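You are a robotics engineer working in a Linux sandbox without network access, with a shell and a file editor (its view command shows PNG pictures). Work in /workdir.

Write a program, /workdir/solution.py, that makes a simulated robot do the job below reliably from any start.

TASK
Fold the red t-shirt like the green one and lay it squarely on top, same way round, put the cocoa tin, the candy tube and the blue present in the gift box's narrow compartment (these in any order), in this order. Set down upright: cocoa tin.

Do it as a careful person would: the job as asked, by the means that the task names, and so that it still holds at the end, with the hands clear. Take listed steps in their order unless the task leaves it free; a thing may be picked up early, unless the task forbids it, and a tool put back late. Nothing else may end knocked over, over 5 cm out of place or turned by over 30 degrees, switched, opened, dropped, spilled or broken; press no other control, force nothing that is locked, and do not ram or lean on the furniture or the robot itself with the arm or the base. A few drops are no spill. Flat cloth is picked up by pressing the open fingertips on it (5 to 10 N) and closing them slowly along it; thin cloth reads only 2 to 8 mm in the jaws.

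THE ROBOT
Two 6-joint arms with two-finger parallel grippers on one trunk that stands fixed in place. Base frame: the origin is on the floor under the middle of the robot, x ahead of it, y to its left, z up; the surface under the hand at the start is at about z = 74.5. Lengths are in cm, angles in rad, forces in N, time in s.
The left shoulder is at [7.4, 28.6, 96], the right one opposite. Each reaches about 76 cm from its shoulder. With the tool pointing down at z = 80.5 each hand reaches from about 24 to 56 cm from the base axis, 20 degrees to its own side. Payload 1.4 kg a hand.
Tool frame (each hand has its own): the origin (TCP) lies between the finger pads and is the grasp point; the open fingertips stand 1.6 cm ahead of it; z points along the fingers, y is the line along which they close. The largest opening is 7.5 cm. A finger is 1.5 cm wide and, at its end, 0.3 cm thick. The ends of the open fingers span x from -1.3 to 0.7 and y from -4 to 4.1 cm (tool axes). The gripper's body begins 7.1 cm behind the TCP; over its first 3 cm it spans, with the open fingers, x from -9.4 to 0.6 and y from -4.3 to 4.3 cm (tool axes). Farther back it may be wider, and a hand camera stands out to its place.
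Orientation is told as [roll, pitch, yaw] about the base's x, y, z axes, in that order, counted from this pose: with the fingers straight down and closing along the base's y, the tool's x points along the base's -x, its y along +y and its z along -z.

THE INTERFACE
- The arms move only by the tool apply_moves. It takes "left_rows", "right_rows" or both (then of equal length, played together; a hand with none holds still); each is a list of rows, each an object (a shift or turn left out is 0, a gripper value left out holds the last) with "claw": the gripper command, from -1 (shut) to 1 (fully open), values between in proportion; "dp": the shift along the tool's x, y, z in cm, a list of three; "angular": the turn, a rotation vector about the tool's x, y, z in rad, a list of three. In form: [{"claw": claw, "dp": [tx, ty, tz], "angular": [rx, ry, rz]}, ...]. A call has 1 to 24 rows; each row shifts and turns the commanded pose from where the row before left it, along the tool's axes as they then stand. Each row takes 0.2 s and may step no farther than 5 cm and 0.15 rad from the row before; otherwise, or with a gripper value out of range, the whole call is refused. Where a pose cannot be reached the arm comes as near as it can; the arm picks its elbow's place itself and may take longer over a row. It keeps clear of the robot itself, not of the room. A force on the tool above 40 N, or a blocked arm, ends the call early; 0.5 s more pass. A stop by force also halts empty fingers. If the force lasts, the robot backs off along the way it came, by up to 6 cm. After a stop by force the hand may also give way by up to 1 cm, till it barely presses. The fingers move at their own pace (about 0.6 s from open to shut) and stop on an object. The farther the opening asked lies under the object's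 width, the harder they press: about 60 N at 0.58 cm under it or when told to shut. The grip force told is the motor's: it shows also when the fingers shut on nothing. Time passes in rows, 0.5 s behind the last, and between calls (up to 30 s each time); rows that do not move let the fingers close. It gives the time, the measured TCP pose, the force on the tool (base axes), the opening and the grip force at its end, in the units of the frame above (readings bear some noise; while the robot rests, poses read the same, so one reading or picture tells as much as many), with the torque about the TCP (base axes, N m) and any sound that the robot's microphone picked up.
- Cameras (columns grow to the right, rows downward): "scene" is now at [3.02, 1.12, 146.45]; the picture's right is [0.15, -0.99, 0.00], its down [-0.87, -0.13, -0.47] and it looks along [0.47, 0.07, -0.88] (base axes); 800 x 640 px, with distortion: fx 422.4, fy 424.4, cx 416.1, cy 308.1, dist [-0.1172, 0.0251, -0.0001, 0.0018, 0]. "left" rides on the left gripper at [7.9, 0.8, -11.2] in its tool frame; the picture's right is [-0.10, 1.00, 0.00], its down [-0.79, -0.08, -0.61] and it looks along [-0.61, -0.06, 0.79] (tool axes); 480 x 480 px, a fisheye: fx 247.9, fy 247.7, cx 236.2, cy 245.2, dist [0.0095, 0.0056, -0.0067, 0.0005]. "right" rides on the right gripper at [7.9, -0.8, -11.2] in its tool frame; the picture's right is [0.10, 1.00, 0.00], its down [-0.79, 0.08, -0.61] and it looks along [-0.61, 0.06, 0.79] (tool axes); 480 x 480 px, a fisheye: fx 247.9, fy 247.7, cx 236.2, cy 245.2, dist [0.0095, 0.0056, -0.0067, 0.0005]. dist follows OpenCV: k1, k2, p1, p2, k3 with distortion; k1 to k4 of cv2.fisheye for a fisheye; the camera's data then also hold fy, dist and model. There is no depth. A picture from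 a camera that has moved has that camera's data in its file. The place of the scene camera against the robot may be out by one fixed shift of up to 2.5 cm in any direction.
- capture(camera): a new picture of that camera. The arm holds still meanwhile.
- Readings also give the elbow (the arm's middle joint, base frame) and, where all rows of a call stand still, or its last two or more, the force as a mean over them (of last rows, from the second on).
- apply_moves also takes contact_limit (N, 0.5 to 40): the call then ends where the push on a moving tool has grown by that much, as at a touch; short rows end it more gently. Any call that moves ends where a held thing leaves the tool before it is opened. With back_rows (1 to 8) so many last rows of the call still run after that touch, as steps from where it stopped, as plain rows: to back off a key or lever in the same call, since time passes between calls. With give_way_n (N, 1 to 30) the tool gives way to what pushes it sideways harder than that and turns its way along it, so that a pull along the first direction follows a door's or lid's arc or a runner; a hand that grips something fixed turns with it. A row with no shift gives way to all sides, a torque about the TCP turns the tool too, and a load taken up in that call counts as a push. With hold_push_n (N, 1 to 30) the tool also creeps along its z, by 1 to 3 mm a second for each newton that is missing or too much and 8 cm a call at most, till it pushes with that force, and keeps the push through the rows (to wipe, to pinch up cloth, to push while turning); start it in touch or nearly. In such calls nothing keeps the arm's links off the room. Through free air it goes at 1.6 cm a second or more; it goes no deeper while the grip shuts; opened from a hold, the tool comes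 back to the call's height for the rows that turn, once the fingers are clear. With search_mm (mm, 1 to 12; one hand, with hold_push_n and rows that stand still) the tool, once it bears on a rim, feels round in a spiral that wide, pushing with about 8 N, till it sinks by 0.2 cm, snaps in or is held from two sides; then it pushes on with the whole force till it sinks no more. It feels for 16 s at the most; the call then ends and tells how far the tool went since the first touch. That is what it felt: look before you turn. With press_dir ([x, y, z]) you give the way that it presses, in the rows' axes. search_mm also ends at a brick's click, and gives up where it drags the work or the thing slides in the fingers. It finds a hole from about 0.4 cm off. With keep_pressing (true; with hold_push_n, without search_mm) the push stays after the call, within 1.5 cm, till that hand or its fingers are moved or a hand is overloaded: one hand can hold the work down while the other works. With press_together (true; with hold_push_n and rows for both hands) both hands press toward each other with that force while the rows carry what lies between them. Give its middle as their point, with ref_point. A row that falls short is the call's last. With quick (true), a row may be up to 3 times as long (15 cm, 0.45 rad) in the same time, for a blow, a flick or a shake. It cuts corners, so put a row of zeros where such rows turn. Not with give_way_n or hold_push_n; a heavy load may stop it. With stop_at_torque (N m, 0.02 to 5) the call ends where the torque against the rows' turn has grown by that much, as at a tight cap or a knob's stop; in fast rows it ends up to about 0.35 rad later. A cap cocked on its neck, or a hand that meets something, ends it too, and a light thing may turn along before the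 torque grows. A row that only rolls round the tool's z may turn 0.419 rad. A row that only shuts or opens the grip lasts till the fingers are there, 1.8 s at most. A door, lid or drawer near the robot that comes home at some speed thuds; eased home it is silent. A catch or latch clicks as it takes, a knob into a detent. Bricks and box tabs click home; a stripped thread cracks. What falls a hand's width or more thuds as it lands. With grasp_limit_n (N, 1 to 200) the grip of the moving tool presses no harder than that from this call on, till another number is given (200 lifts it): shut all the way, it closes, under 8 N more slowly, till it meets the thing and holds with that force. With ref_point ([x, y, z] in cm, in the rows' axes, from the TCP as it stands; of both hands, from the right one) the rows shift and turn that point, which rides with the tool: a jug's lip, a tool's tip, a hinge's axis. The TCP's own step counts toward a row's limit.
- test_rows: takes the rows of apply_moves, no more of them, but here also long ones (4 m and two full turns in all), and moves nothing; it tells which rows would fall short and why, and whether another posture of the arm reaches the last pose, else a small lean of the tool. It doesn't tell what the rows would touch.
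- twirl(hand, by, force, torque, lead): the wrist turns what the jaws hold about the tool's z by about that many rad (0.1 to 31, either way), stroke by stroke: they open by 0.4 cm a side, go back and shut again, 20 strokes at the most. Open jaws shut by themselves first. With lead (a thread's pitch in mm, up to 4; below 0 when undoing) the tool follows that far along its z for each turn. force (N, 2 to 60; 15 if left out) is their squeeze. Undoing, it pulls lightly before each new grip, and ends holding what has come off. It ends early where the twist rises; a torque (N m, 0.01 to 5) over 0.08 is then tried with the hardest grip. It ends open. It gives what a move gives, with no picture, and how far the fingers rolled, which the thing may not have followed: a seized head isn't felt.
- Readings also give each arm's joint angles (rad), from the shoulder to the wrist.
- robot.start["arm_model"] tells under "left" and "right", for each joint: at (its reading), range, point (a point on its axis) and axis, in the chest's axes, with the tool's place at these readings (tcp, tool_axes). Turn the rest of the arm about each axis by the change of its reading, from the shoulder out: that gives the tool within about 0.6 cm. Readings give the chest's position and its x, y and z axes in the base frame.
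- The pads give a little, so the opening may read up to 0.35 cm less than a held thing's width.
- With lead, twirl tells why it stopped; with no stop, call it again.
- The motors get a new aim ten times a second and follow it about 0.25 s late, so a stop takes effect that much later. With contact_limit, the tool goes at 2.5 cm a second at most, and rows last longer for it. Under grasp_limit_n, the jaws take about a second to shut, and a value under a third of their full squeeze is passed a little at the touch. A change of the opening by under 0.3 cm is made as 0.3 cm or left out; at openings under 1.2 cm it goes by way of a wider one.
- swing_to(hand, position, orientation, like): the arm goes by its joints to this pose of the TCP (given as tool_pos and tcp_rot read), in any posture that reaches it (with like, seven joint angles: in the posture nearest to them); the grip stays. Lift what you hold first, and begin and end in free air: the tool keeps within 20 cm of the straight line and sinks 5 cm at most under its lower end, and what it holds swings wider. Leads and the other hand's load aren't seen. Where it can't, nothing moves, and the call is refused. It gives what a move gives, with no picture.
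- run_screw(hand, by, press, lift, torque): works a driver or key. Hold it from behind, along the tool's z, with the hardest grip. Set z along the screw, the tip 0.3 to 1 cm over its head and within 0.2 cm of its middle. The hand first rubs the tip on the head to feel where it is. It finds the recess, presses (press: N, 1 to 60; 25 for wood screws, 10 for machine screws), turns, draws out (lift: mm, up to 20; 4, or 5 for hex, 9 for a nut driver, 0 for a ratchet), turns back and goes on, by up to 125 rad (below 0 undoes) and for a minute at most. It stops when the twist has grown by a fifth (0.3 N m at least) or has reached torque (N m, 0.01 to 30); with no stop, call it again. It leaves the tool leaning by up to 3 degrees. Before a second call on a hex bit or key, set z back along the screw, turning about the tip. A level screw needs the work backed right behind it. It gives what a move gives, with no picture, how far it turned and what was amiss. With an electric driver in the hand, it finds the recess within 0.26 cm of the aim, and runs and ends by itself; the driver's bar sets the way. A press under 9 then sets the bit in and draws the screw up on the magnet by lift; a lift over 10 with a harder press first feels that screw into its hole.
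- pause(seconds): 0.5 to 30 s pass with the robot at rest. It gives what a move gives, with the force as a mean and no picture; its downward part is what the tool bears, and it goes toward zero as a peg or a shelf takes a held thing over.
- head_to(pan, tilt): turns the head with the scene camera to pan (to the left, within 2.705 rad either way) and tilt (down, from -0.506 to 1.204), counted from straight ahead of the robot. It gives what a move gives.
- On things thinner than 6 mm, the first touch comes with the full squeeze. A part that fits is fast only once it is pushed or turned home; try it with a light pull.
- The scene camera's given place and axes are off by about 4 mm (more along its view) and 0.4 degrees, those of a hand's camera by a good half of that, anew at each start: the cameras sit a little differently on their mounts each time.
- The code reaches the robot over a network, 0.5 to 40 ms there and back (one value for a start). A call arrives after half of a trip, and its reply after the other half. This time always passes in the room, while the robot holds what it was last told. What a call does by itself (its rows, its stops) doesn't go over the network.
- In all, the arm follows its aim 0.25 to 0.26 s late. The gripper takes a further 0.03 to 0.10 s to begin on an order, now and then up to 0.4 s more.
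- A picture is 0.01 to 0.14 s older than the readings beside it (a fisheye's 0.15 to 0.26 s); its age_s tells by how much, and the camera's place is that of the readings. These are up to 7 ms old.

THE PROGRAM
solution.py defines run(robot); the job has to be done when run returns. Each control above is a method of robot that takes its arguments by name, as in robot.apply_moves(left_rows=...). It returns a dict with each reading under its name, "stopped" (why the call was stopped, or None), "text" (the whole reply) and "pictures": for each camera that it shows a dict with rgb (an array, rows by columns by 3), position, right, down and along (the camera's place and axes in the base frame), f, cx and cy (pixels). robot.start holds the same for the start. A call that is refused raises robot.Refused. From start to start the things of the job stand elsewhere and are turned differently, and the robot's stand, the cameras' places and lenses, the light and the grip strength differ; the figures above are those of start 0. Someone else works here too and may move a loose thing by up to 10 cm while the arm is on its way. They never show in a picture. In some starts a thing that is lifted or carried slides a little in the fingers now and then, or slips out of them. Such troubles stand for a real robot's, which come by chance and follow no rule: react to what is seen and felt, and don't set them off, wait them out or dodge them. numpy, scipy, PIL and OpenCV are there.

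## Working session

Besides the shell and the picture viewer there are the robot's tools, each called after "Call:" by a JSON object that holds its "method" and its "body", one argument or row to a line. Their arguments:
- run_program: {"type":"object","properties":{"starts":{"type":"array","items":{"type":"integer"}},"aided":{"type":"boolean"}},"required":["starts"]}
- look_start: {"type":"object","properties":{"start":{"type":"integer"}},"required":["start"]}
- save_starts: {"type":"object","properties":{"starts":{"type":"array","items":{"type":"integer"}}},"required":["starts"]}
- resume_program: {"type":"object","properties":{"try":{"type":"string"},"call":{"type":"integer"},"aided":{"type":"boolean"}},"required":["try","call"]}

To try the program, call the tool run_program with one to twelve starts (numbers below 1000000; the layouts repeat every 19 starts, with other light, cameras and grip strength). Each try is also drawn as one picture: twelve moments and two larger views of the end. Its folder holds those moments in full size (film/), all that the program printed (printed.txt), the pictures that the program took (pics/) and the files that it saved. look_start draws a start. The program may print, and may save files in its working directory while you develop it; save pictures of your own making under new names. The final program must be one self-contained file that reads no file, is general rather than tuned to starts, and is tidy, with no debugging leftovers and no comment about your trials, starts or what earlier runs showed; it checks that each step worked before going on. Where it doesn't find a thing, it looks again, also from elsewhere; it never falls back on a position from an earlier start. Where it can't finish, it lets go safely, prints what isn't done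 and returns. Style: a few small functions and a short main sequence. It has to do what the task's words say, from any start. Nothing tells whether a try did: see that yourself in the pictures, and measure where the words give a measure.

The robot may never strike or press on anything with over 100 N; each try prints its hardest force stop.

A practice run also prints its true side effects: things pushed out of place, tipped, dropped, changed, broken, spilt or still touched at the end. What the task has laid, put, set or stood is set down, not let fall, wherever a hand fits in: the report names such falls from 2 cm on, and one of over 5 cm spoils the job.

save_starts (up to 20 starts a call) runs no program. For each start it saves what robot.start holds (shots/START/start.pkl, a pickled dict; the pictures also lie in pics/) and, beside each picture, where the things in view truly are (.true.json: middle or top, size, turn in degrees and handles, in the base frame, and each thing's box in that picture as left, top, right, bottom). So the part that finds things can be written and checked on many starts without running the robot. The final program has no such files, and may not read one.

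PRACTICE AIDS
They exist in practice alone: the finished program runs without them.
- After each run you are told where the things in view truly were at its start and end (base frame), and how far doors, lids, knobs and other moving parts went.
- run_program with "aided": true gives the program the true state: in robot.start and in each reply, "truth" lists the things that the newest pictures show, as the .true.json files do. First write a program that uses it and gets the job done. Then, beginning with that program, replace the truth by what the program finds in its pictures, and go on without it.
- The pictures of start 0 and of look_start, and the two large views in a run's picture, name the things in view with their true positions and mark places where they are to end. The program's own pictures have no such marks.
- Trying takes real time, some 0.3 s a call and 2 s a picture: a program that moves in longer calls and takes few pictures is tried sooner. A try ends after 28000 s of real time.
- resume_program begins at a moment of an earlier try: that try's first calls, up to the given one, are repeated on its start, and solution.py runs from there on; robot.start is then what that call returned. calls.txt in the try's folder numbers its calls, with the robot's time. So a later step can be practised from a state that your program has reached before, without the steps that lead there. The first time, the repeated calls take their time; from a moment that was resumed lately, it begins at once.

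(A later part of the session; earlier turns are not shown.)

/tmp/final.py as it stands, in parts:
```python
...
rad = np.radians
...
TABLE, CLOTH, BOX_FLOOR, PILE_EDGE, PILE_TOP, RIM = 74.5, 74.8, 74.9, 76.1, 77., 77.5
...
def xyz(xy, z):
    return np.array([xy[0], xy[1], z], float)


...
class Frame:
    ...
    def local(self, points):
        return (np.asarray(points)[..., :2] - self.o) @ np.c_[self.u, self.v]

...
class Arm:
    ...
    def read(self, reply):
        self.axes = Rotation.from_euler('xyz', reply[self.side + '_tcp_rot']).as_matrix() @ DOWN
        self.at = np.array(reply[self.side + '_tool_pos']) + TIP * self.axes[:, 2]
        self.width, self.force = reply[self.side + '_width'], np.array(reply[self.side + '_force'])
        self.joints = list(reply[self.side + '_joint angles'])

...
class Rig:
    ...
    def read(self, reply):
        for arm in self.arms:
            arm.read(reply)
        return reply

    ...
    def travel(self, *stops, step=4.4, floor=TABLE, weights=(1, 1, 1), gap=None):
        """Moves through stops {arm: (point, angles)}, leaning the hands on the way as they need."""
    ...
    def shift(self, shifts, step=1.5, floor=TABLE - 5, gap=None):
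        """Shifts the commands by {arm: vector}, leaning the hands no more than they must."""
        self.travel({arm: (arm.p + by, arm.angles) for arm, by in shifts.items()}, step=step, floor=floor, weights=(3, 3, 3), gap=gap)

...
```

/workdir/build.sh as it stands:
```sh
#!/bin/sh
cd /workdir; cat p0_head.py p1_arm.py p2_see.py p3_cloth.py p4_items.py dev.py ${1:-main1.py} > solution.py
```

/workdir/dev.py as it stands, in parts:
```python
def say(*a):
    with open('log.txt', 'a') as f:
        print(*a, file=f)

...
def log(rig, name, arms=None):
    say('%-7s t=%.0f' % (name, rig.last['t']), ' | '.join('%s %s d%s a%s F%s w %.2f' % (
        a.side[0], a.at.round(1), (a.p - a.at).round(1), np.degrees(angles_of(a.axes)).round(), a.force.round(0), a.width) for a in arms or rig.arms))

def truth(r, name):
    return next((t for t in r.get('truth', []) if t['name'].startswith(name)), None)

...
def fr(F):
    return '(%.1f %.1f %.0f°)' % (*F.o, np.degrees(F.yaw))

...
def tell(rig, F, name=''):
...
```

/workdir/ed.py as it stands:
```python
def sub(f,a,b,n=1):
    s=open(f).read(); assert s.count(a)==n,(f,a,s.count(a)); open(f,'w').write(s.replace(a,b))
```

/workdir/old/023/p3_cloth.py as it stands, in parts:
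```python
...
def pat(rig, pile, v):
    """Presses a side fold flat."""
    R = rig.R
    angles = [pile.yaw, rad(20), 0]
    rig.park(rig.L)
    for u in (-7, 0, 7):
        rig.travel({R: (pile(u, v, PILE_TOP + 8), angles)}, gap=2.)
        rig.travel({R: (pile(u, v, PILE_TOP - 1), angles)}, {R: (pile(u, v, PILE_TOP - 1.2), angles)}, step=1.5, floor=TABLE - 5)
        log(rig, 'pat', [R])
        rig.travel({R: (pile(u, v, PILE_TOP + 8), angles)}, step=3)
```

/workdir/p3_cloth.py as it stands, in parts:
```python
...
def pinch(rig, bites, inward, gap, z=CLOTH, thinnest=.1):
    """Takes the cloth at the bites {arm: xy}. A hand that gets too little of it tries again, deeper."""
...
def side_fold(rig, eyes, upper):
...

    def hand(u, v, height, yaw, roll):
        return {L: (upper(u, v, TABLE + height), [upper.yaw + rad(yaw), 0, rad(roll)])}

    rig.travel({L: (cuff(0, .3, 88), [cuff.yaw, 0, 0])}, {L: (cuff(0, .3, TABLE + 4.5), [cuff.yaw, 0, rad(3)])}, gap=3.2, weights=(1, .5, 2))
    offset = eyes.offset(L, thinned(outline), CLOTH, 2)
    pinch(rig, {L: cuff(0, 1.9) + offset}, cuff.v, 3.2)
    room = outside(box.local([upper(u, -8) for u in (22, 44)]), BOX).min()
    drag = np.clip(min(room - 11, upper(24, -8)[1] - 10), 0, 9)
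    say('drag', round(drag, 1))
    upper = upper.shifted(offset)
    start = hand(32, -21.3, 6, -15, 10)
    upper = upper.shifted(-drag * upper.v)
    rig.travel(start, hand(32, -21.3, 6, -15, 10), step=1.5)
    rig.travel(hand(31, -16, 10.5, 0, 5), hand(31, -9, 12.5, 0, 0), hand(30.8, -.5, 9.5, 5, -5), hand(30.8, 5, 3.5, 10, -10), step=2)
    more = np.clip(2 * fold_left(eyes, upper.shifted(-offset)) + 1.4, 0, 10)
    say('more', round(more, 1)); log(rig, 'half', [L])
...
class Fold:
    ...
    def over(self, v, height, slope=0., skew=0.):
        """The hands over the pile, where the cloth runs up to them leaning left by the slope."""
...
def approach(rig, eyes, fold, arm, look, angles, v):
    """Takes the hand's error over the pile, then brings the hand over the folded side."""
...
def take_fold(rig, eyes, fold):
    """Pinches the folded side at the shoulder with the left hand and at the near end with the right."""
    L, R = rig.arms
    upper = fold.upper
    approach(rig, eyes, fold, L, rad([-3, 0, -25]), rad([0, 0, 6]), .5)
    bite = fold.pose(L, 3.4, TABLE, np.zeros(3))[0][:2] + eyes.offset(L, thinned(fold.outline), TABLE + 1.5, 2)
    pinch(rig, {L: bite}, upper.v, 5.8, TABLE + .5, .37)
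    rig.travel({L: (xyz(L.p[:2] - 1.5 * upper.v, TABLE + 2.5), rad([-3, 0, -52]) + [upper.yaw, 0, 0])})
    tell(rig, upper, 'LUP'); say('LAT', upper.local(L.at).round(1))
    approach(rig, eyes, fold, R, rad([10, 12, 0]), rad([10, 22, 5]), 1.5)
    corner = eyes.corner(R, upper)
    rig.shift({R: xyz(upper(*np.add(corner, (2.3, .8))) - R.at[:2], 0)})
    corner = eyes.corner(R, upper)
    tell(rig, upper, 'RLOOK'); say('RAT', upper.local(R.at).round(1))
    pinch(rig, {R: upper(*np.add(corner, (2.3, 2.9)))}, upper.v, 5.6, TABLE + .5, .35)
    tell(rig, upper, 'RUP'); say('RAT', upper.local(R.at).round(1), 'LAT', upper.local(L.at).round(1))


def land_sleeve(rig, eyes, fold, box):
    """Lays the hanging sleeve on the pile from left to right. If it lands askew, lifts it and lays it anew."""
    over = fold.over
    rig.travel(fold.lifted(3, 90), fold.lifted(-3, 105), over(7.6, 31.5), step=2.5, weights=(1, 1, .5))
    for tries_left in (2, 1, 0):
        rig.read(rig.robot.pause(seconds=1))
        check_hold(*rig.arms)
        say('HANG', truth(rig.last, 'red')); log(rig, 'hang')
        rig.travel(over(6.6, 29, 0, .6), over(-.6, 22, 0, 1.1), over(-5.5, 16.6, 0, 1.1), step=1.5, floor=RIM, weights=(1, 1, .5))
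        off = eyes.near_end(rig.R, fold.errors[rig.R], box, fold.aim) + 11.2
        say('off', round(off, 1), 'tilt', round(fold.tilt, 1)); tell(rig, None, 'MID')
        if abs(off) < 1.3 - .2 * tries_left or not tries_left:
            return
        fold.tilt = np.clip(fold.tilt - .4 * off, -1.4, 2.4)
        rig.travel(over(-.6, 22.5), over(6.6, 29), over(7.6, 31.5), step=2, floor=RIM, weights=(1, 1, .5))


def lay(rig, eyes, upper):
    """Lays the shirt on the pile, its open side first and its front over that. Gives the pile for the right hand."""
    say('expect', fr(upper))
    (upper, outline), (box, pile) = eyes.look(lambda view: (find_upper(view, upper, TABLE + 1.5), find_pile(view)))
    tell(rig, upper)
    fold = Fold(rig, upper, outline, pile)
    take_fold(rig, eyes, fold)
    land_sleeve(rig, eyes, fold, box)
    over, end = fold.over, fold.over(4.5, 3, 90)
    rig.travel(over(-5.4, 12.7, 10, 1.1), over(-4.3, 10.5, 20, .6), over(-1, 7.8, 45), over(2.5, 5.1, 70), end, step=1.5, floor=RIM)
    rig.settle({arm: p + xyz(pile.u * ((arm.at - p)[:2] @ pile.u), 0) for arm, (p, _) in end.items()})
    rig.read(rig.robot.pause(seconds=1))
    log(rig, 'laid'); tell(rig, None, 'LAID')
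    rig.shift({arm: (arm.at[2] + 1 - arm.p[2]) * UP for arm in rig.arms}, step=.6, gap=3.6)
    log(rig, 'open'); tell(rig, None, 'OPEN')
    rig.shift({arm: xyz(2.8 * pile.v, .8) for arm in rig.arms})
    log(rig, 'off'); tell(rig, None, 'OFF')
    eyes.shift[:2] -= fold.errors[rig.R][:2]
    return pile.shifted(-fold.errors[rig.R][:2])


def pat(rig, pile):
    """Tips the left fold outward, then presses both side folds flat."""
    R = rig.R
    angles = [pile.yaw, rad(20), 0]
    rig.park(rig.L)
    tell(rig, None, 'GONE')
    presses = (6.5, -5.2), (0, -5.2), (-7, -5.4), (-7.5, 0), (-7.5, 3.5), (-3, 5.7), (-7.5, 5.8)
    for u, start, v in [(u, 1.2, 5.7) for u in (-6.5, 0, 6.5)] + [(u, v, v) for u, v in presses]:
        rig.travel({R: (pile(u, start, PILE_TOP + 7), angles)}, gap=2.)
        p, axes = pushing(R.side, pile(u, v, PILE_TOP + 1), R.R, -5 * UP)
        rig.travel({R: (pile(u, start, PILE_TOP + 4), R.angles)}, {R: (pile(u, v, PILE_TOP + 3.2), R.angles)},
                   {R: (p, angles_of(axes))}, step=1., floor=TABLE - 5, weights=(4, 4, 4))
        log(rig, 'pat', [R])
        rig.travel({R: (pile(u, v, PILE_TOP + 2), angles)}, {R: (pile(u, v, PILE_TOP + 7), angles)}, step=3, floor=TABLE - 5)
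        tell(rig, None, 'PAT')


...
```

View /workdir/v/f.png

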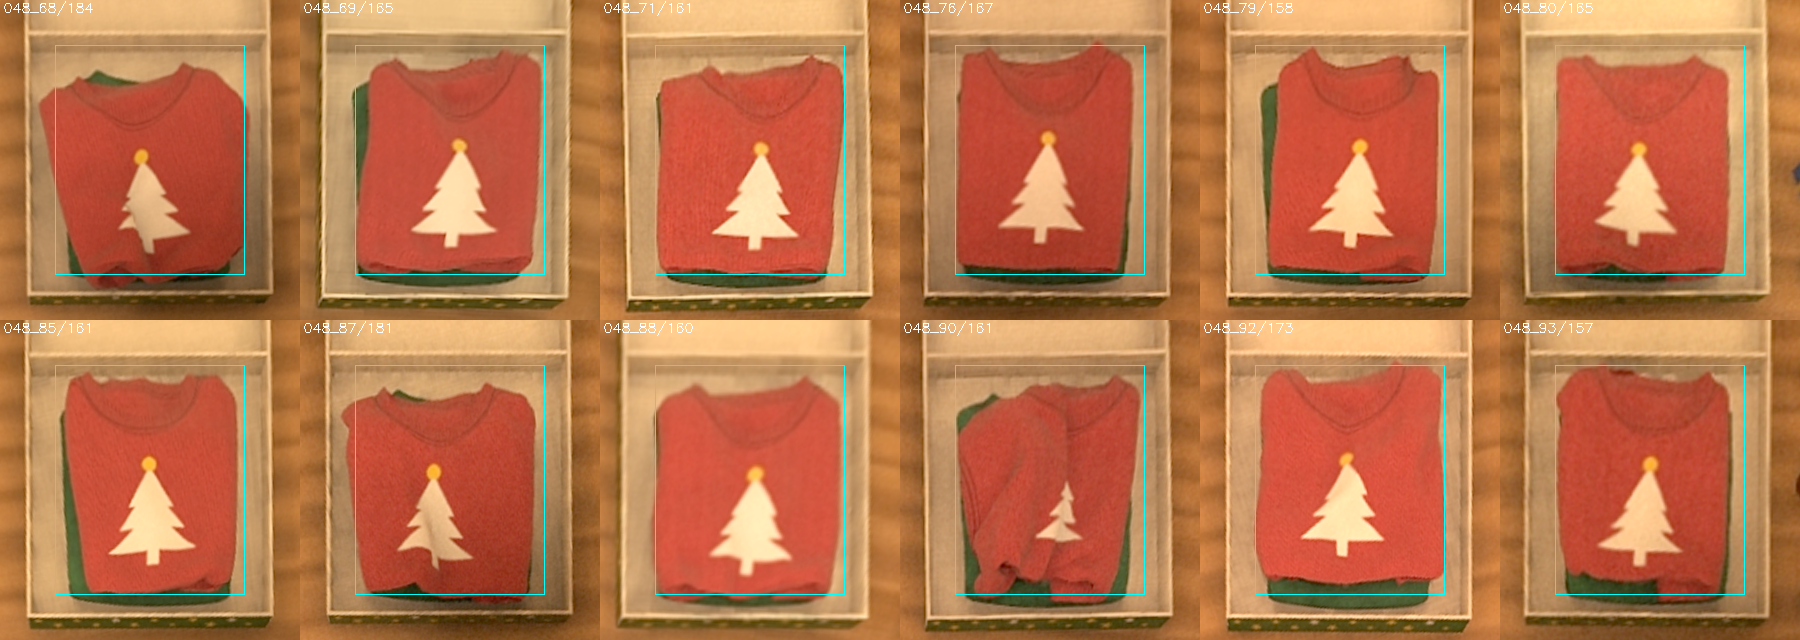

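```bash
cd /workdir; grep -A70 "^expect" runs/048_start90/log.txt | grep -v "^pat" | cut -c1-330 | sed 's/  */ /g' | grep -v "^ off\|^place\|^fix" | head -32; echo; grep -i "LAPSE\|stop\|force" runs/048_start68/log.txt | cut -c1-300; grep -n -i "stop" runs/048_start68/calls.txt | cut -c1-200; ls runs/048_start90/film
```

```text
expect (15.4 13.4 11°)
box [ 54.77 -12.43 0.12] 0.69
TRUE corners [[34.8, 25.6], [24.7, 20.8], [21.8, -5.6], [44.7, -4.3]] own [[39.4, -3.0], [39.1, 12.5], [34.8, 25.6], [33.2, 9.8]] neck [43.2 0.3] top 79.4
near 21.2 edge v -6.6..-5.9
down t=94 l [52.2 15.7 75.3] d[-1.3 0.8 -3.5] a[12. 9. 5.] F[-2. -1. 9.] w 5.73
shut t=97 l [52. 17.3 75.4] d[-1.7 1.8 -3.6] a[12. 9. 5.] F[ 4. -3. 14.] w 0.86
 widths [0.82]
TRUE LUP corners [[35.9, 24.7], [25.7, 20.0], [22.4, -5.4], [43.9, -5.7]] own [[38.9, -3.6], [39.8, 11.4], [35.9, 24.7], [33.9, 8.7]] neck [43.1 -1.1] top 80.2
LAT [36.8 -3.4]
corner 22.4 -1.1
corner 22.0 -2.5
TRUE RLOOK corners [[36.2, 24.4], [26.0, 20.0], [22.4, -5.1], [43.9, -5.9]] own [[38.8, -3.8], [40.1, 11.1], [36.2, 24.4], [34.1, 8.5]] neck [43.2 -1.4] top 80.4
RAT [25.4 0.3]
down t=117 r [39. 16. 76.1] d[-1.3 -2.9 -4. ] a[22. 27. 9.] F[-3. -5. 7.] w 5.50
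shut t=120 r [38.9 17.3 76.2] d[-1.7 -1.7 -4.1] a[23. 26. 7.] F[-3. -6. 8.] w 0.74
 widths [0.74]
TRUE RUP corners [[34.8, 23.8], [24.8, 18.7], [23.0, -3.8], [43.9, -5.9]] own [[38.9, -4.0], [39.4, 11.0], [34.8, 23.8], [33.0, 8.4]] neck [43.2 -1.4] top 81.3
RAT [24.8 -0.9] LAT [36.9 -3.6]
HANG {'name': 'red t-shirt', 'centre': [47.6, -5.6, 99.2], 'corners': [[60.4, -3.8, 107.1], [38.1, -4.5, 88.5], [37.5, -5.5, 87.4], [60.9, -6.1, 96.8]], 'top_z': 111.3, 'own_corners': [[55.4, -4.5, 105.9], [55.5, -2.6, 87.3], [49.3, -6.9, 77.7], [46.9, -2.7, 95.3]], 'lies_open': 0.08, 'neck': [59.2, -5.2, 102.1]}
hang t=129 l [ 52.9 -4.8 108.9] d[ 1.2 -0.3 -0.1] a[ 13. 6. -61.] F[-6. 3. -3.] w 0.74 | r [ 40.7 -4.6 107.9] d[-0.2 -0.9 1.4] a[19. 27. 4.] F[ 2. 1. -0.] w 0.74
off -0.8 tilt 0.0
TRUE MID g(50.0 -12.7 6°) corners [[12.1, -4.4], [-11.0, -0.4], [-11.4, -5.4], [11.7, -7.1]] own [[7.1, -4.7], [8.1, -0.3], [-0.2, 5.7], [-2.4, -2.8]] neck [10.4 -5.6] top 97.4
laid t=141 l [52.8 -8.2 80.4] d[ 1.6 1.4 -1. ] a[ 11. 1. -43.] F[ 1. -3. 3.] w 0.70 | r [41.4 -8.9 80.5] d[-0.4 0.3 -0.5] a[ 31. 46. -33.] F[ 2. -2. 1.] w 0.74
TRUE LAID g(50.0 -12.7 6°) corners [[8.1, 6.1], [-10.9, 4.3], [-11.7, -6.2], [9.3, -8.7]] own [[5.7, 2.7], [8.3, 0.2], [-0.2, 5.8], [-1.4, -2.7]] neck [ 9. -1.2] top 83.7
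open t=143 l [53.6 -7.3 80.1] d[0.8 0.5 1.3] a[ 11. 3. -41.] F[-2. 0. -2.] w 3.63 | r [40.7 -9. 80.2] d[0.3 0.4 1.3] a[ 33. 43. -34.] F[ 0. -1. 0.] w 3.63
TRUE OPEN g(50.0 -12.7 6°) corners [[8.6, 6.6], [-11.4, 4.8], [-11.7, -6.2], [9.3, -9.2]] own [[6.1, 2.6], [8.3, 0.3], [-0.1, 5.6], [-1.4, -2.8]] neck [ 9.2 -1.5] top 82.9
off t=144 l [53.4 -4.2 80.3] d[0.6 0.2 1.9] a[ 12. 2. -40.] F[ 6. -2. -1.] w 3.63 | r [40.8 -5.8 81.8] d[-0.1 0. 0.5] a[ 34. 44. -34.] F[ 0. -0. -0.] w 3.63
TRUE OFF g(50.0 -12.7 6°) corners [[8.5, 8.3], [-11.0, 7.4], [-11.7, -6.2], [9.0, -8.3]] own [[6.3, 3.1], [8.3, 0.3], [-0.1, 5.6], [-1.3, -2.7]] neck [9.2 0.1] top 83.3
TRUE GONE g(50.0 -12.7 6°) corners [[8.5, 8.3], [-11.2, 7.1], [-11.7, -6.3], [9.0, -8.3]] own [[6.3, 3.1], [8.3, 0.3], [-0.1, 5.6], [-1.3, -2.7]] neck [9.2 0.1] top 83.2
TRUE PAT g(50.0 -12.7 6°) corners [[8.8, 7.3], [-10.6, 5.5], [-11.7, -6.3], [9.5, -8.7]] own [[6.6, 2.6], [8.4, 0.2], [-0.0, 5.5], [-1.3, -2.7]] neck [ 9.6 -0.8] top 85.4
TRUE PAT g(50.0 -12.7 6°) corners [[10.6, 7.8], [-1.5, 8.6], [-11.4, -5.3], [9.6, -8.1]] own [[7.4, 2.4], [8.6, 0.5], [0.1, 5.6], [-0.9, -2.2]] neck [10.3 -0.3] top 84.5
TRUE PAT g(50.0 -12.7 6°) corners [[-7.1, 3.7], [-10.9, -0.7], [9.8, -8.2], [12.7, 7.3]] own [[8.8, 2.3], [8.8, 0.8], [0.2, 5.7], [0.2, -0.7]] neck [11.6 -0.5] top 84.5

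LAPSE [('right', "row 1 (row 1: the arm can't take that pose from this posture; short by 0.0 cm and 0.14 rad)")]
LAPSE stopped in row 3 (right hand): the force on the tool passed its limit at 40 N (the readings are from after the stop); the commanded pose is now the measured one
00_0s.png
01_7s.png
02_24s.png
03_41s.png
04_53s.png
05_70s.png
06_84s.png
07_104s.png
08_128s.png
09_156s.png
10_184s.png
11_202s.png
```

View /workdir/runs/048_start90/film.png

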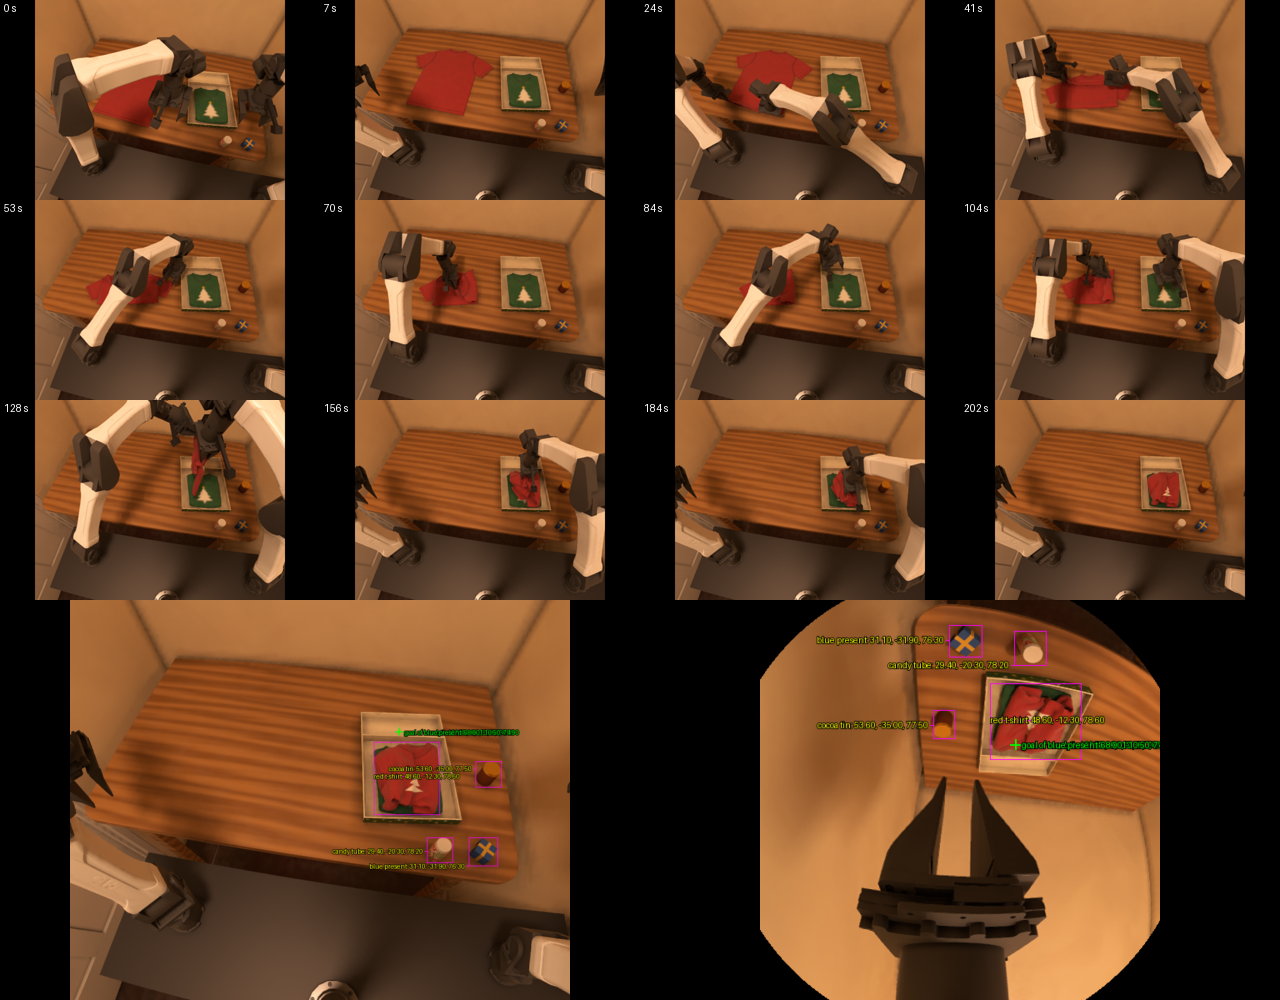

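```bash
cd /workdir; python - <<'E'
import glob,re,json,numpy as np
for r in ('045','046','047','048'):
    out=[]
    for d in sorted(glob.glob(f'runs/{r}_*'),key=lambda d:int(d.split('start')[1])):
        L=open(d+'/log.txt').read().splitlines()
        t=lambda p:[float(l.split()[-1]) for l in L if l.startswith('TRUE '+p)]
        if t('GONE'): out.append('%s:%.1f/%.1f/%.1f'%(d[14:],t('LAID')[-1]-80,t('GONE')[-1]-80,t('PAT')[0]-80))
    print(r,' '.join(out))
X=[];Y=[];N=[]
num=lambda s:[float(x) for x in re.findall(r'-?\d+\.?\d*',s)]
for r in ('039','041','045','046','047','048'):
    for d in sorted(glob.glob(f'runs/{r}_*')):
        L=open(d+'/log.txt').read().splitlines()
        k=max(i for i,l in enumerate(L) if l.startswith('expect')); L=L[k:]
        if any('RETRY' in l for l in L): continue
        g=lambda p:[l for l in L if l.startswith(p)]
        near,e0,e1=num(g('near')[0].replace('..',' '))
        cu,cv=num(g('corner')[-1]); fr=num(g('fix right')[0])[:6]; fl=num(g('fix left')[1])[:6]
        dn=[l for l in g('down') if ' r [' in l][0]; a=num(dn)
        w=[num(l)[0] for l in g('   widths')]
        off=num([l for l in g('off ') if 'tilt' in l][0])[0]
        X.append([cv-e0,cu-near,fr[1],fr[3],fl[1],fl[3],a[8],np.hypot(a[1]-6,a[2]+30),w[0],w[1],e0-e1]); Y.append(off); N.append(d[5:8]+'_'+d[14:])
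X=np.array(X);Y=np.array(Y); names='d du Ry Rrx Ly Lrx tilt reach wL wR skew'.split()
print(len(Y),'std',Y.std().round(2),'mean',Y.mean().round(2)); print({n:round(np.corrcoef(X[:,i],Y)[0,1],2) for i,n in enumerate(names)}); print(X.mean(0).round(2),X.std(0).round(2))
import itertools
for k in (1,2,3):
    res=[]
    for c in itertools.combinations(range(len(names)),k):
        A=np.c_[X[:,c],np.ones(len(Y))]; b=np.linalg.lstsq(A,Y,rcond=None)[0]; res.append(((Y-A@b).std().round(2),[names[i] for i in c],b.round(2)))
    for x in sorted(res,key=lambda x:x[0])[:4]: print(x)
print('wR~d',np.polyfit(X[:,0],X[:,9],1).round(3))
E
grep -B6 -A3 "LAPSE stopped" runs/048_start68/log.txt | cut -c1-220
```

```text
045 
046 79:2.5/2.0/0.7 80:2.3/2.8/1.5 82:2.6/2.1/0.6 83:4.0/2.1/0.8 84:2.6/1.9/0.4 86:1.9/1.4/0.8 87:2.6/2.2/0.8 88:2.7/1.9/0.6 90:1.7/1.7/0.6 91:3.5/3.1/4.2 92:2.8/2.0/1.1 93:4.4/2.5/1.1
047 76:2.5/2.2/1.2 79:2.7/2.2/0.8 80:1.9/1.8/1.0 82:3.3/2.7/1.0 83:2.5/2.4/0.4 85:2.4/2.0/1.2 87:1.8/2.3/0.7 88:2.3/2.4/4.7 90:2.5/2.4/1.4 91:2.3/2.3/0.9 92:3.1/2.2/1.1 93:3.8/3.3/1.9
048 68:4.8/3.8/1.7 69:3.0/2.4/0.8 71:2.8/2.5/0.8 76:3.1/2.1/0.9 79:3.1/2.2/0.9 80:3.1/3.1/4.5 85:2.7/0.9/0.9 87:2.3/3.2/1.1 88:3.7/2.7/2.3 90:3.7/3.2/5.4 92:3.6/2.0/0.8 93:2.9/1.5/0.6
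60 std 1.64 mean -0.64
{'d': np.float64(-0.63), 'du': np.float64(-0.52), 'Ry': np.float64(0.54), 'Rrx': np.float64(0.01), 'Ly': np.float64(-0.15), 'Lrx': np.float64(0.11), 'tilt': np.float64(-0.75), 'reach': np.float64(-0.65), 'wL': np.float64(0.05), 'wR': np.float64(-0.2), 'skew': np.float64(0.3)}
[ 2.42  0.33 -0.26 -1.83  0.27  1.02 28.88 56.23  0.78  0.71 -0.  ] [1.58 0.69 0.91 1.5  0.69 1.47 7.87 3.44 0.07 0.07 0.6 ]
(np.float64(1.07), ['tilt'], array([-0.16,  3.89]))
(np.float64(1.25), ['reach'], array([-0.31, 16.68]))
(np.float64(1.27), ['d'], array([-0.66,  0.94]))
(np.float64(1.38), ['Ry'], array([ 0.98, -0.4 ]))
(np.float64(1.01), ['tilt', 'skew'], array([-0.15,  0.6 ,  3.75]))
(np.float64(1.04), ['d', 'tilt'], array([-0.23, -0.13,  3.53]))
(np.float64(1.04), ['tilt', 'wR'], array([-0.16, -3.66,  6.43]))
(np.float64(1.06), ['du', 'tilt'], array([-0.29, -0.14,  3.56]))
(np.float64(0.94), ['d', 'Rrx', 'tilt'], array([-0.52, -0.37, -0.1 ,  2.73]))
(np.float64(0.98), ['Rrx', 'tilt', 'skew'], array([-0.17, -0.16,  0.66,  3.57]))
(np.float64(0.99), ['d', 'Ry', 'Rrx'], array([-0.65,  0.8 , -0.67, -0.09]))
(np.float64(0.99), ['d', 'Rrx', 'reach'], array([-0.69, -0.46, -0.16,  8.95]))
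wR~d [0.008 0.686]
corner 22.2 -1.1
corner 21.8 -1.3
TRUE RLOOK corners [[35.5, 23.4], [25.4, 18.8], [21.7, -4.9], [43.6, -6.0]] own [[38.9, -4.2], [37.9, 12.5], [35.5, 23.4], [34.2, 7.8]] neck [43.  -2.2] top 80.3
RAT [25.2  0. ]
down    t=143 r [38.9 24.9 76.7] d[-2.6 -3.9 -9. ] a[24. 41. 11.] F[-7. -8. 18.] w 5.52
   off [array([0.3, 0.8])]
LAPSE stopped in row 3 (right hand): the force on the tool passed its limit at 40 N (the readings are from after the stop); the commanded pose is now the measured one
shut    t=147 r [39.4 27.8 77. ] d[-3.5 -4.3 -9.3] a[24. 44. 15.] F[-4. -7. 14.] w 0.82
   off [array([1.3, 0.9])]
   widths [0.8]
```

```bash
cd /workdir; for r in 046 047 048; do for d in $(ls -d runs/${r}_* | sort -t t -k3 -n); do n=${d##*start}; python - $d $n <<'E'
import sys,re
L=open(sys.argv[1]+'/log.txt').read().splitlines()
k=max(i for i,l in enumerate(L) if l.startswith('expect'))
dr=[i for i,l in enumerate(L) if l.startswith('drag')][-1]
pl=[l for l in L[:dr] if l.startswith('place')]
dn=[l for l in L[k:] if l.startswith('down') and ' r [' in l][0]
print(sys.argv[1][5:8],sys.argv[2],'L%d'%(int(sys.argv[2])%19),'before',pl[-2][6:-4],L[dr],'after',L[k+2][6:-4],'box',L[0].split(')')[1][1:]+')',re.sub(r' +',' ',dn[16:]))
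E
done; done | sort -k3,3V | cut -c1-170
```

```text
047 76 L0 before (11.3 18.3 12°) drag 5.5 after (11.8 13.6 13°) box (47.8 -13.8 1°) [36.4 17.5 75.9] d[-2.2 -3. -5.7] a[19. 23. 9.] F[-3. -6. 11.] w 5.52
048 76 L0 before (13.2 18.9 13°) drag 6.5 after (14.2 12.4 15°) box (47.8 -13.8 1°) [38.1 15.9 75.8] d[-1.2 -2.4 -3.2] a[25. 26. 6.] F[-2. -2. 4.] w 5.52
046 79 L3 before (11.5 29.0 6°) drag 8.4 after (12.1 19.6 8°) box (46.3 -9.2 -1°) [36. 17.1 75.6] d[-1.9 -3.1 -5. ] a[18. 24. 7.] F[-1. -2. 10.] w 5.50
047 79 L3 before (11.8 30.0 4°)  drag 8.8 after (12.7 20.3 7°) box (46.3 -9.2 -1°) [36.6 19.1 75.9] d[-1.6 -3. -4.4] a[18. 29. 6.] F[-2. -6. 6.] w 5.52
048 79 L3 before (11.9 28.4 9°) drag 9.0 after (12.9 19.1 12°) box (46.3 -9.2 -1°) [36.8 20.5 75.9] d[-1.7 -3.7 -5.7] a[23. 31. 8.] F[-4. -4. 10.] w 5.52
046 80 L4 before (11.7 25.2 9°) drag 9.0 after (12.2 17.6 10°) box (43.9 -14.0 7°) [35.9 18.2 76.1] d[-2.2 -4.1 -6.1] a[22. 35. 8.] F[-3. -4. 12.] w 5.53
047 80 L4 before (12.9 28.0 5°) drag 9.0 after (13.3 20.0 7°) box (43.9 -14.0 7°) [36.2 20.8 76.3] d[-1.7 -3.5 -5.7] a[19. 39. 7.] F[-1. -2. 9.] w 5.50
048 80 L4 before (11.7 24.2 11°) drag 9.0 after (12.4 17.2 12°) box (43.9 -14.0 7°) [37. 18.9 76.2] d[-2.1 -3.8 -5.9] a[23. 33. 9.] F[-2. -3. 11.] w 5.75
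046 82 L6 before (8.8 25.8 4°) drag 8.9 after (8.9 16.4 6°) box (42.3 -13.7 -5°) [35.2 12.8 75.3] d[-2. -3.3 -4.7] a[16. 23. 7.] F[-2. -3. 11.] w 5.54
047 82 L6 before (9.6 23.5 4°) drag 6.8 after (9.6 17.1 6°) box (42.3 -13.7 -5°) [35.2 15.1 75.3] d[-1.7 -3. -4.7] a[16. 23. 6.] F[-2. -4. 10.] w 5.54
046 83 L7 before (10.0 23.5 5°) drag 7.6 after (9.9 16.0 6°) box (40.7 -18.7 3°) [34.2 13.2 75.1] d[-1.7 -3.2 -4.5] a[17. 23. 6.] F[-2. -2. 12.] w 5.76
047 83 L7 before (12.0 24.2 4°) drag 8.0 after (11.8 18.9 4°) box (40.7 -18.7 3°) [35.5 16.1 75.3] d[-2. -3.1 -5.1] a[15. 23. 7.] F[-1. -2. 10.] w 5.51
046 84 L8 before (9.3 22.2 6°) drag 6.9 after (9.5 16.4 7°) box (49.1 -16.6 17°) [33.7 12.8 75.6] d[-1.9 -3.5 -4.6] a[18. 23. 7.] F[ 0. -0. 11.] w 5.52
047 85 L9 before (10.4 31.8 5°) drag 9.0 after (10.9 22.4 6°) box (50.8 -10.1 -5°) [35.1 23.8 76.2] d[-2. -3.8 -6. ] a[23. 40. 8.] F[-3. -4. 9.] w 5.50
048 85 L9 before (10.8 30.6 7°) drag 9.0 after (11.7 21.0 10°) box (50.8 -10.1 -5°) [35.7 22.9 76.2] d[-1.8 -3.3 -5.1] a[22. 35. 9.] F[-3. -4. 7.] w 5.51
046 86 L10 before (11.3 32.2 2°) drag 9.0 after (11.3 23.3 3°) box (35.0 -10.1 1°) [34.3 19.3 75.3] d[-1.5 -2.8 -4.4] a[14. 29. 6.] F[-3. -4. 8.] w 5.51
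046 87 L11 before (12.6 28.7 9°) drag 9.0 after (13.2 21.1 10°) box (43.2 -11.0 -7°) [39.2 22.5 76.6] d[-2.5 -4.3 -7.2] a[22. 40. 8.] F[-2. -6. 11.] w 5.51
047 87 L11 before (11.7 25.8 13°) drag 8.6 after (12.8 18.7 14°) box (43.2 -11.0 -7°) [37. 25. 77.1] d[-2.6 -5. -8.3] a[27. 44. 9.] F[-3. -6. 13.] w 5.51
048 68 L11 before (14.0 28.0 11°) drag 9.0 after (14.7 20.5 12°) box (43.2 -11.0 -7°) [38.9 24.9 76.7] d[-2.6 -3.9 -9. ] a[24. 41. 11.] F[-7. -8. 18.] w 5.52
048 87 L11 before (11.2 26.6 11°) drag 8.5 after (12.4 18.0 12°) box (43.2 -11.0 -7°) [37. 24.5 77. ] d[-2.8 -5.2 -8.8] a[24. 42. 13.] F[-4. -5. 15.] w 5.45
046 88 L12 before (14.7 24.8 1°) drag 7.3 after (14.3 18.6 2°) box (53.2 -18.1 11°) [39.3 15.2 75.8] d[-2.6 -3.9 -5.9] a[12. 29. 8.] F[-3. -3. 12.] w 5.52
047 88 L12 before (13.5 23.0 4°) drag 6.4 after (13.4 17.6 5°) box (53.2 -18.1 11°) [37.5 17.5 75.5] d[-2. -2.9 -4.2] a[17. 36. 8.] F[-2. -3. 7.] w 5.54
048 69 L12 before (12.9 22.0 8°) drag 7.3 after (13.5 15.2 10°) box (53.2 -18.1 11°) [38.8 13.8 75.9] d[-1.7 -3. -4. ] a[20. 25. 6.] F[-0. 2. 6.] w 5.50
048 88 L12 before (14.5 25.2 2°) drag 7.8 after (14.1 18.3 3°) box (53.2 -18.1 11°) [39.2 16. 75.7] d[-1.9 -2.9 -4.6] a[14. 24. 7.] F[-2. -3. 7.] w 5.77
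046 90 L14 before (13.2 20.3 14°) drag 8.2 after (14.6 12.1 16°) box (54.9 -12.1 7°) [39.2 18. 76.5] d[-3. -4.2 -6.9] a[28. 42. 7.] F[-2. -4. 13.] w 5.46
047 90 L14 before (13.5 20.4 15°) drag 8.8 after (15.0 12.3 16°) box (54.9 -12.1 7°) [38.9 19.9 76.2] d[-2.4 -3.7 -6. ] a[29. 40. 6.] F[-3. -6. 11.] w 5.50
048 71 L14 before (12.5 24.0 13°) drag 9.0 after (13.6 17.0 15°) box (54.9 -12.1 7°) [39.4 17.9 76.2] d[-1.8 -3.5 -5.4] a[25. 28. 8.] F[-2. -4. 11.] w 5.49
048 90 L14 before (13.7 22.3 11°) drag 9.0 after (14.8 13.1 12°) box (54.9 -12.1 7°) [39. 16. 76.1] d[-1.3 -2.9 -4. ] a[22. 27. 9.] F[-3. -5. 7.] w 5.50
046 91 L15 before (12.4 24.3 9°) drag 9.0 after (12.8 17.1 10°) box (46.9 -13.6 1°) [38.3 15.2 76. ] d[-2. -3.7 -5.5] a[20. 27. 8.] F[-2. -1. 11.] w 5.52
047 91 L15 before (13.7 26.9 6°)  drag 9.0 after (14.4 18.5 9°) box (46.9 -13.6 1°) [38.7 19.7 76.6] d[-2.1 -3.4 -5.3] a[20. 35. 7.] F[-4. -5. 9.] w 5.48
046 92 L16 before (8.5 21.4 4°) drag 5.3 after (8.8 17.7 5°) box (52.7 -21.4 -14°) [32.1 14.1 75.1] d[-1.4 -2.9 -4.3] a[17. 18. 7.] F[-3. -6. 11.] w 5.51
047 92 L16 before (9.1 21.3 5°) drag 5.2 after (9.3 18.4 6°) box (52.7 -21.4 -14°) [32.5 16.9 75.3] d[-2. -3. -4.8] a[17. 18. 7.] F[-3. -5. 10.] w 5.50
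048 92 L16 before (9.1 20.8 6°) drag 5.3 after (9.4 17.4 7°) box (52.7 -21.4 -14°) [32.7 17.2 75.5] d[-1.2 -2.4 -3.4] a[18. 22. 5.] F[-1. -1. 6.] w 5.53
046 93 L17 before (8.2 31.1 0°) drag 9.0 after (8.4 19.4 4°) box (46.4 -11.7 -2°) [32.6 15.4 74.8] d[-1.4 -2.9 -4. ] a[15. 21. 6.] F[-2. -4. 9.] w 5.46
047 93 L17 before (8.6 29.8 2°) drag 9.0 after (8.8 18.8 5°) box (46.4 -11.7 -2°) [34.1 15. 74.7] d[-1.6 -3.3 -4.3] a[15. 23. 6.] F[-2. -3. 10.] w 5.51
048 93 L17 before (10.2 34.5 -4°) drag 9.0 after (8.8 23.3 -1°) box (46.4 -11.7 -2°) [34.2 16.4 74.8] d[-2.2 -3. -4.4] a[11. 24. 6.] F[-2. -4. 9.] w 5.49
```

```bash
cd /workdir; python - <<'E'
import glob,re,json,numpy as np
num=lambda s:[float(x) for x in re.findall(r'-?\d+\.?\d*',s)]
for d in sorted(glob.glob('runs/048_*'),key=lambda d:int(d.split('start')[1])):
    L=open(d+'/log.txt').read().splitlines()
    k=max(i for i,l in enumerate(L) if l.startswith('expect')); L=L[k:]
    g=lambda p:[l for l in L if l.startswith(p)]
    a=num([l for l in g('shut') if ' r [' in l][0])
    G=num(g('TRUE MID')[0])[:3]; yaw=np.radians(G[2]); u=np.array([np.cos(yaw),np.sin(yaw),0])
    for h,l,o in list(zip(g('HANG'),g('hang'),[x for x in g('off ') if 'tilt' in x]))[:1 if '68' not in d and '87' not in d else 3]:
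        t=eval(h[5:]); n=np.array(t['neck']); tip=np.array(t['own_corners'][2]); x=num(l)
        pl=np.array(x[1:4]); pr=np.array(x[14:17]); c=np.array(t['corners']); o0=np.array([*G[:2],0])
        f=lambda p:'(%.1f %.1f)'%((p-o0)@u,p[2])
        print(d[14:],'pinch tilt',a[8],'hang tilt',x[21],'L',f(pl),'R',f(pr),'neck',f(n),'tip',f(tip),'ang %.1f'%(np.degrees(np.arctan2((tip-n)@u,(n-tip)[2]))+20.3),'corn',*[f(p) for p in c],'top',t['top_z'],o[4:])
E
```

```text
68 pinch tilt 44.0 hang tilt 29.0 L (4.0 108.5) R (-8.6 108.7) neck (8.7 102.5) tip (-3.9 79.2) ang -8.1 corn (-14.5 90.9) (-14.0 91.6) (9.6 97.0) (10.6 107.5) top 112.4 -4.4 tilt 0.0
68 pinch tilt 44.0 hang tilt 24.0 L (4.6 107.9) R (-8.5 107.4) neck (9.0 101.9) tip (-2.6 78.4) ang -6.1 corn (-13.9 89.5) (-13.5 90.2) (10.0 96.5) (9.1 107.8) top 111.3 -1.2 tilt 1.8
68 pinch tilt 44.0 hang tilt 24.0 L (4.7 108.6) R (-8.4 106.9) neck (9.3 102.8) tip (-0.4 78.5) ang -1.6 corn (-12.4 88.6) (-11.9 89.5) (10.8 97.5) (9.1 108.4) top 110.8 -0.4 tilt 2.2
69 pinch tilt 24.0 hang tilt 24.0 L (4.5 109.2) R (-7.2 108.4) neck (10.4 102.5) tip (0.4 78.0) ang -1.9 corn (11.6 107.4) (-8.2 100.7) (-9.8 109.5) (11.6 97.1) top 111.2 0.9 tilt 0.0
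71 pinch tilt 27.0 hang tilt 27.0 L (3.8 109.6) R (-7.7 108.9) neck (10.1 103.0) tip (1.1 78.0) ang 0.6 corn (11.3 107.5) (-10.0 105.6) (-10.4 109.6) (11.6 97.7) top 110.9 -0.3 tilt 0.0
76 pinch tilt 25.0 hang tilt 25.0 L (4.5 108.9) R (-8.7 108.2) neck (10.3 103.3) tip (0.5 78.5) ang -1.3 corn (11.7 108.7) (-10.2 89.3) (-9.9 108.1) (11.8 97.8) top 110.7 0.6 tilt 0.0
79 pinch tilt 30.0 hang tilt 25.0 L (4.3 108.4) R (-8.0 107.6) neck (9.7 103.4) tip (-0.2 78.7) ang -1.5 corn (-10.7 89.5) (-10.7 109.0) (11.1 98.0) (10.5 108.8) top 110.6 -0.2 tilt 0.0
80 pinch tilt 33.0 hang tilt 24.0 L (4.5 107.6) R (-7.4 108.2) neck (8.9 102.4) tip (-3.9 79.1) ang -8.4 corn (10.9 107.6) (-13.8 90.3) (-12.9 92.1) (9.9 96.8) top 111.7 -1.7 tilt 0.0
85 pinch tilt 35.0 hang tilt -0.8 L (4.0 107.6) R (-43.0 -1.0) neck (9.1 103.6) tip (0.9 78.3) ang 2.4 corn (-10.7 88.5) (-10.8 107.6) (11.1 98.2) (10.0 108.9) top 109.9 -1.1 tilt 0.0
87 pinch tilt 43.0 hang tilt 26.0 L (3.7 108.6) R (-8.2 108.4) neck (8.7 102.4) tip (-4.9 79.7) ang -10.6 corn (-13.8 91.3) (-11.1 108.1) (9.4 96.9) (10.8 107.2) top 109.8 -3.4 tilt 0.0
87 pinch tilt 43.0 hang tilt 26.0 L (4.3 107.9) R (-8.0 107.5) neck (9.1 101.6) tip (-4.3 79.0) ang -10.5 corn (-13.3 90.5) (-10.8 107.4) (9.8 96.1) (11.2 105.9) top 109.0 -1.7 tilt 1.4
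87 pinch tilt 43.0 hang tilt 29.0 L (4.6 108.4) R (-7.7 106.9) neck (9.6 102.4) tip (-2.0 79.0) ang -6.0 corn (-12.0 89.7) (-10.5 106.7) (10.6 97.1) (10.2 107.4) top 109.3 -0.4 tilt 2.1
88 pinch tilt 23.0 hang tilt 24.0 L (4.6 110.3) R (-7.1 108.4) neck (10.4 103.1) tip (-0.4 78.8) ang -3.6 corn (11.8 108.4) (-10.4 90.0) (-9.9 110.3) (11.7 97.6) top 112.2 -0.2 tilt 0.0
90 pinch tilt 26.0 hang tilt 27.0 L (3.7 108.9) R (-8.4 107.9) neck (9.9 102.1) tip (-0.1 77.7) ang -2.0 corn (11.3 107.1) (-11.0 88.5) (-11.7 87.4) (11.5 96.8) top 111.3 -0.8 tilt 0.0
92 pinch tilt 19.0 hang tilt 23.0 L (4.5 107.9) R (-8.0 106.4) neck (11.3 104.9) tip (4.2 79.3) ang 4.9 corn (-8.7 105.3) (-10.0 107.7) (13.3 99.7) (10.9 108.6) top 110.1 1.9 tilt 0.0
93 pinch tilt 21.0 hang tilt 23.0 L (4.9 107.9) R (-7.2 108.1) neck (10.0 102.1) tip (-2.6 78.9) ang -8.3 corn (-11.2 90.3) (-10.3 95.6) (10.9 96.5) (11.8 107.4) top 111.6 -0.5 tilt 0.0
```

```bash
cd /workdir; mkdir -p old/048; cp p*.py main*.py old/048/
python - <<'E'
from ed import sub
f='p3_cloth.py'
sub(f,"""    tell(rig, upper, 'LUP'); say('LAT', upper.local(L.at).round(1))
    approach(rig, eyes, fold, R, rad([10, 12, 0]), rad([10, 22, 5]), 1.5)
    corner = eyes.corner(R, upper)
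    rig.shift({R: xyz(upper(*np.add(corner, (2.3, .8))) - R.at[:2], 0)})
    corner = eyes.corner(R, upper)
    tell(rig, upper, 'RLOOK'); say('RAT', upper.local(R.at).round(1))
    pinch(rig, {R: upper(*np.add(corner, (2.3, 2.9)))}, upper.v, 5.6, TABLE + .5, .35)
    tell(rig, upper, 'RUP'); say('RAT', upper.local(R.at).round(1), 'LAT', upper.local(L.at).round(1))
""","""    approach(rig, eyes, fold, R, rad([10, 12, 0]), rad([10, 22, 5]), 2.)
    u, v = eyes.corner(R, upper)
    pinch(rig, {R: upper(u + 2.3, .7 * v + .3 * fold.line(u) + 3.3)}, upper.v, 5.6, TABLE + .5, .35)
""")
sub(f,"-1.4, 2.4)","-1.4, 1.8)")
sub(f,"        say('HANG', truth(rig.last, 'red')); log(rig, 'hang')\n","        log(rig, 'hang')\n")
sub(f,"np.clip(min(room - 11, upper(24, -8)[1] - 10), 0, 9)","np.clip(min(room - 9.5, upper(24, -8)[1] - 8), 0, 12)")
sub(f,"over(7.6, 31.5), step=2.5","over(7, 31.5), step=2.5")
sub(f,"over(6.6, 29, 0, .6), over(-.6, 22, 0, 1.1), over(-5.5, 16.6, 0, 1.1)","over(6, 29, 0, .6), over(-1.2, 22, 0, 1.1), over(-5.9, 17, 0, 1.1)")
sub(f,"over(-.6, 22.5), over(6.6, 29), over(7.6, 31.5)","over(-1.2, 22.5), over(6, 29), over(7, 31.5)")
sub(f,"over(-5.4, 12.7, 10, 1.1), over(-4.3, 10.5, 20, .6), over(-1, 7.8, 45), over(2.5, 5.1, 70)","over(-5.8, 13.1, 10, 1.1), over(-4.6, 10.9, 20, .6), over(-1.1, 8, 45), over(2.6, 5.2, 70)")
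sub(f,"fold.over(4.5, 3, 90)","fold.over(4.7, 3, 90)")
sub(f,"""    log(rig, 'off'); tell(rig, None, 'OFF')
""","""    log(rig, 'off'); tell(rig, None, 'OFF')
    rig.shift({arm: xyz(1.5 * pile.v, 6) for arm in rig.arms})
""")
sub(f,"[(u, 1.2, 5.7) for u in","[(u, .5, 5.8) for u in")
sub(f,"rig.travel({R: (pile(u, start, PILE_TOP + 7), angles)}, gap=2.)","rig.travel({R: (pile(u, start, PILE_TOP + 8), angles)}, gap=2.)")
sub(f,"{R: (pile(u, v, PILE_TOP + 7), angles)}, step=3","{R: (pile(u, v, PILE_TOP + 8), angles)}, step=3")
E
./build.sh main5.py; timeout 560 python fake.py 14 11 16 9 10 2>&1 | tail -16; grep -i "lapse\|trouble\|retry\|reach" /tmp/log.txt | head
```

```text
Not done: the gifts
14
   t=152
Not done: the gifts
11
   t=158
Not done: the gifts
16
   t=151
Not done: the gifts
9
   t=151
Not done: the gifts
10
   t=158
```

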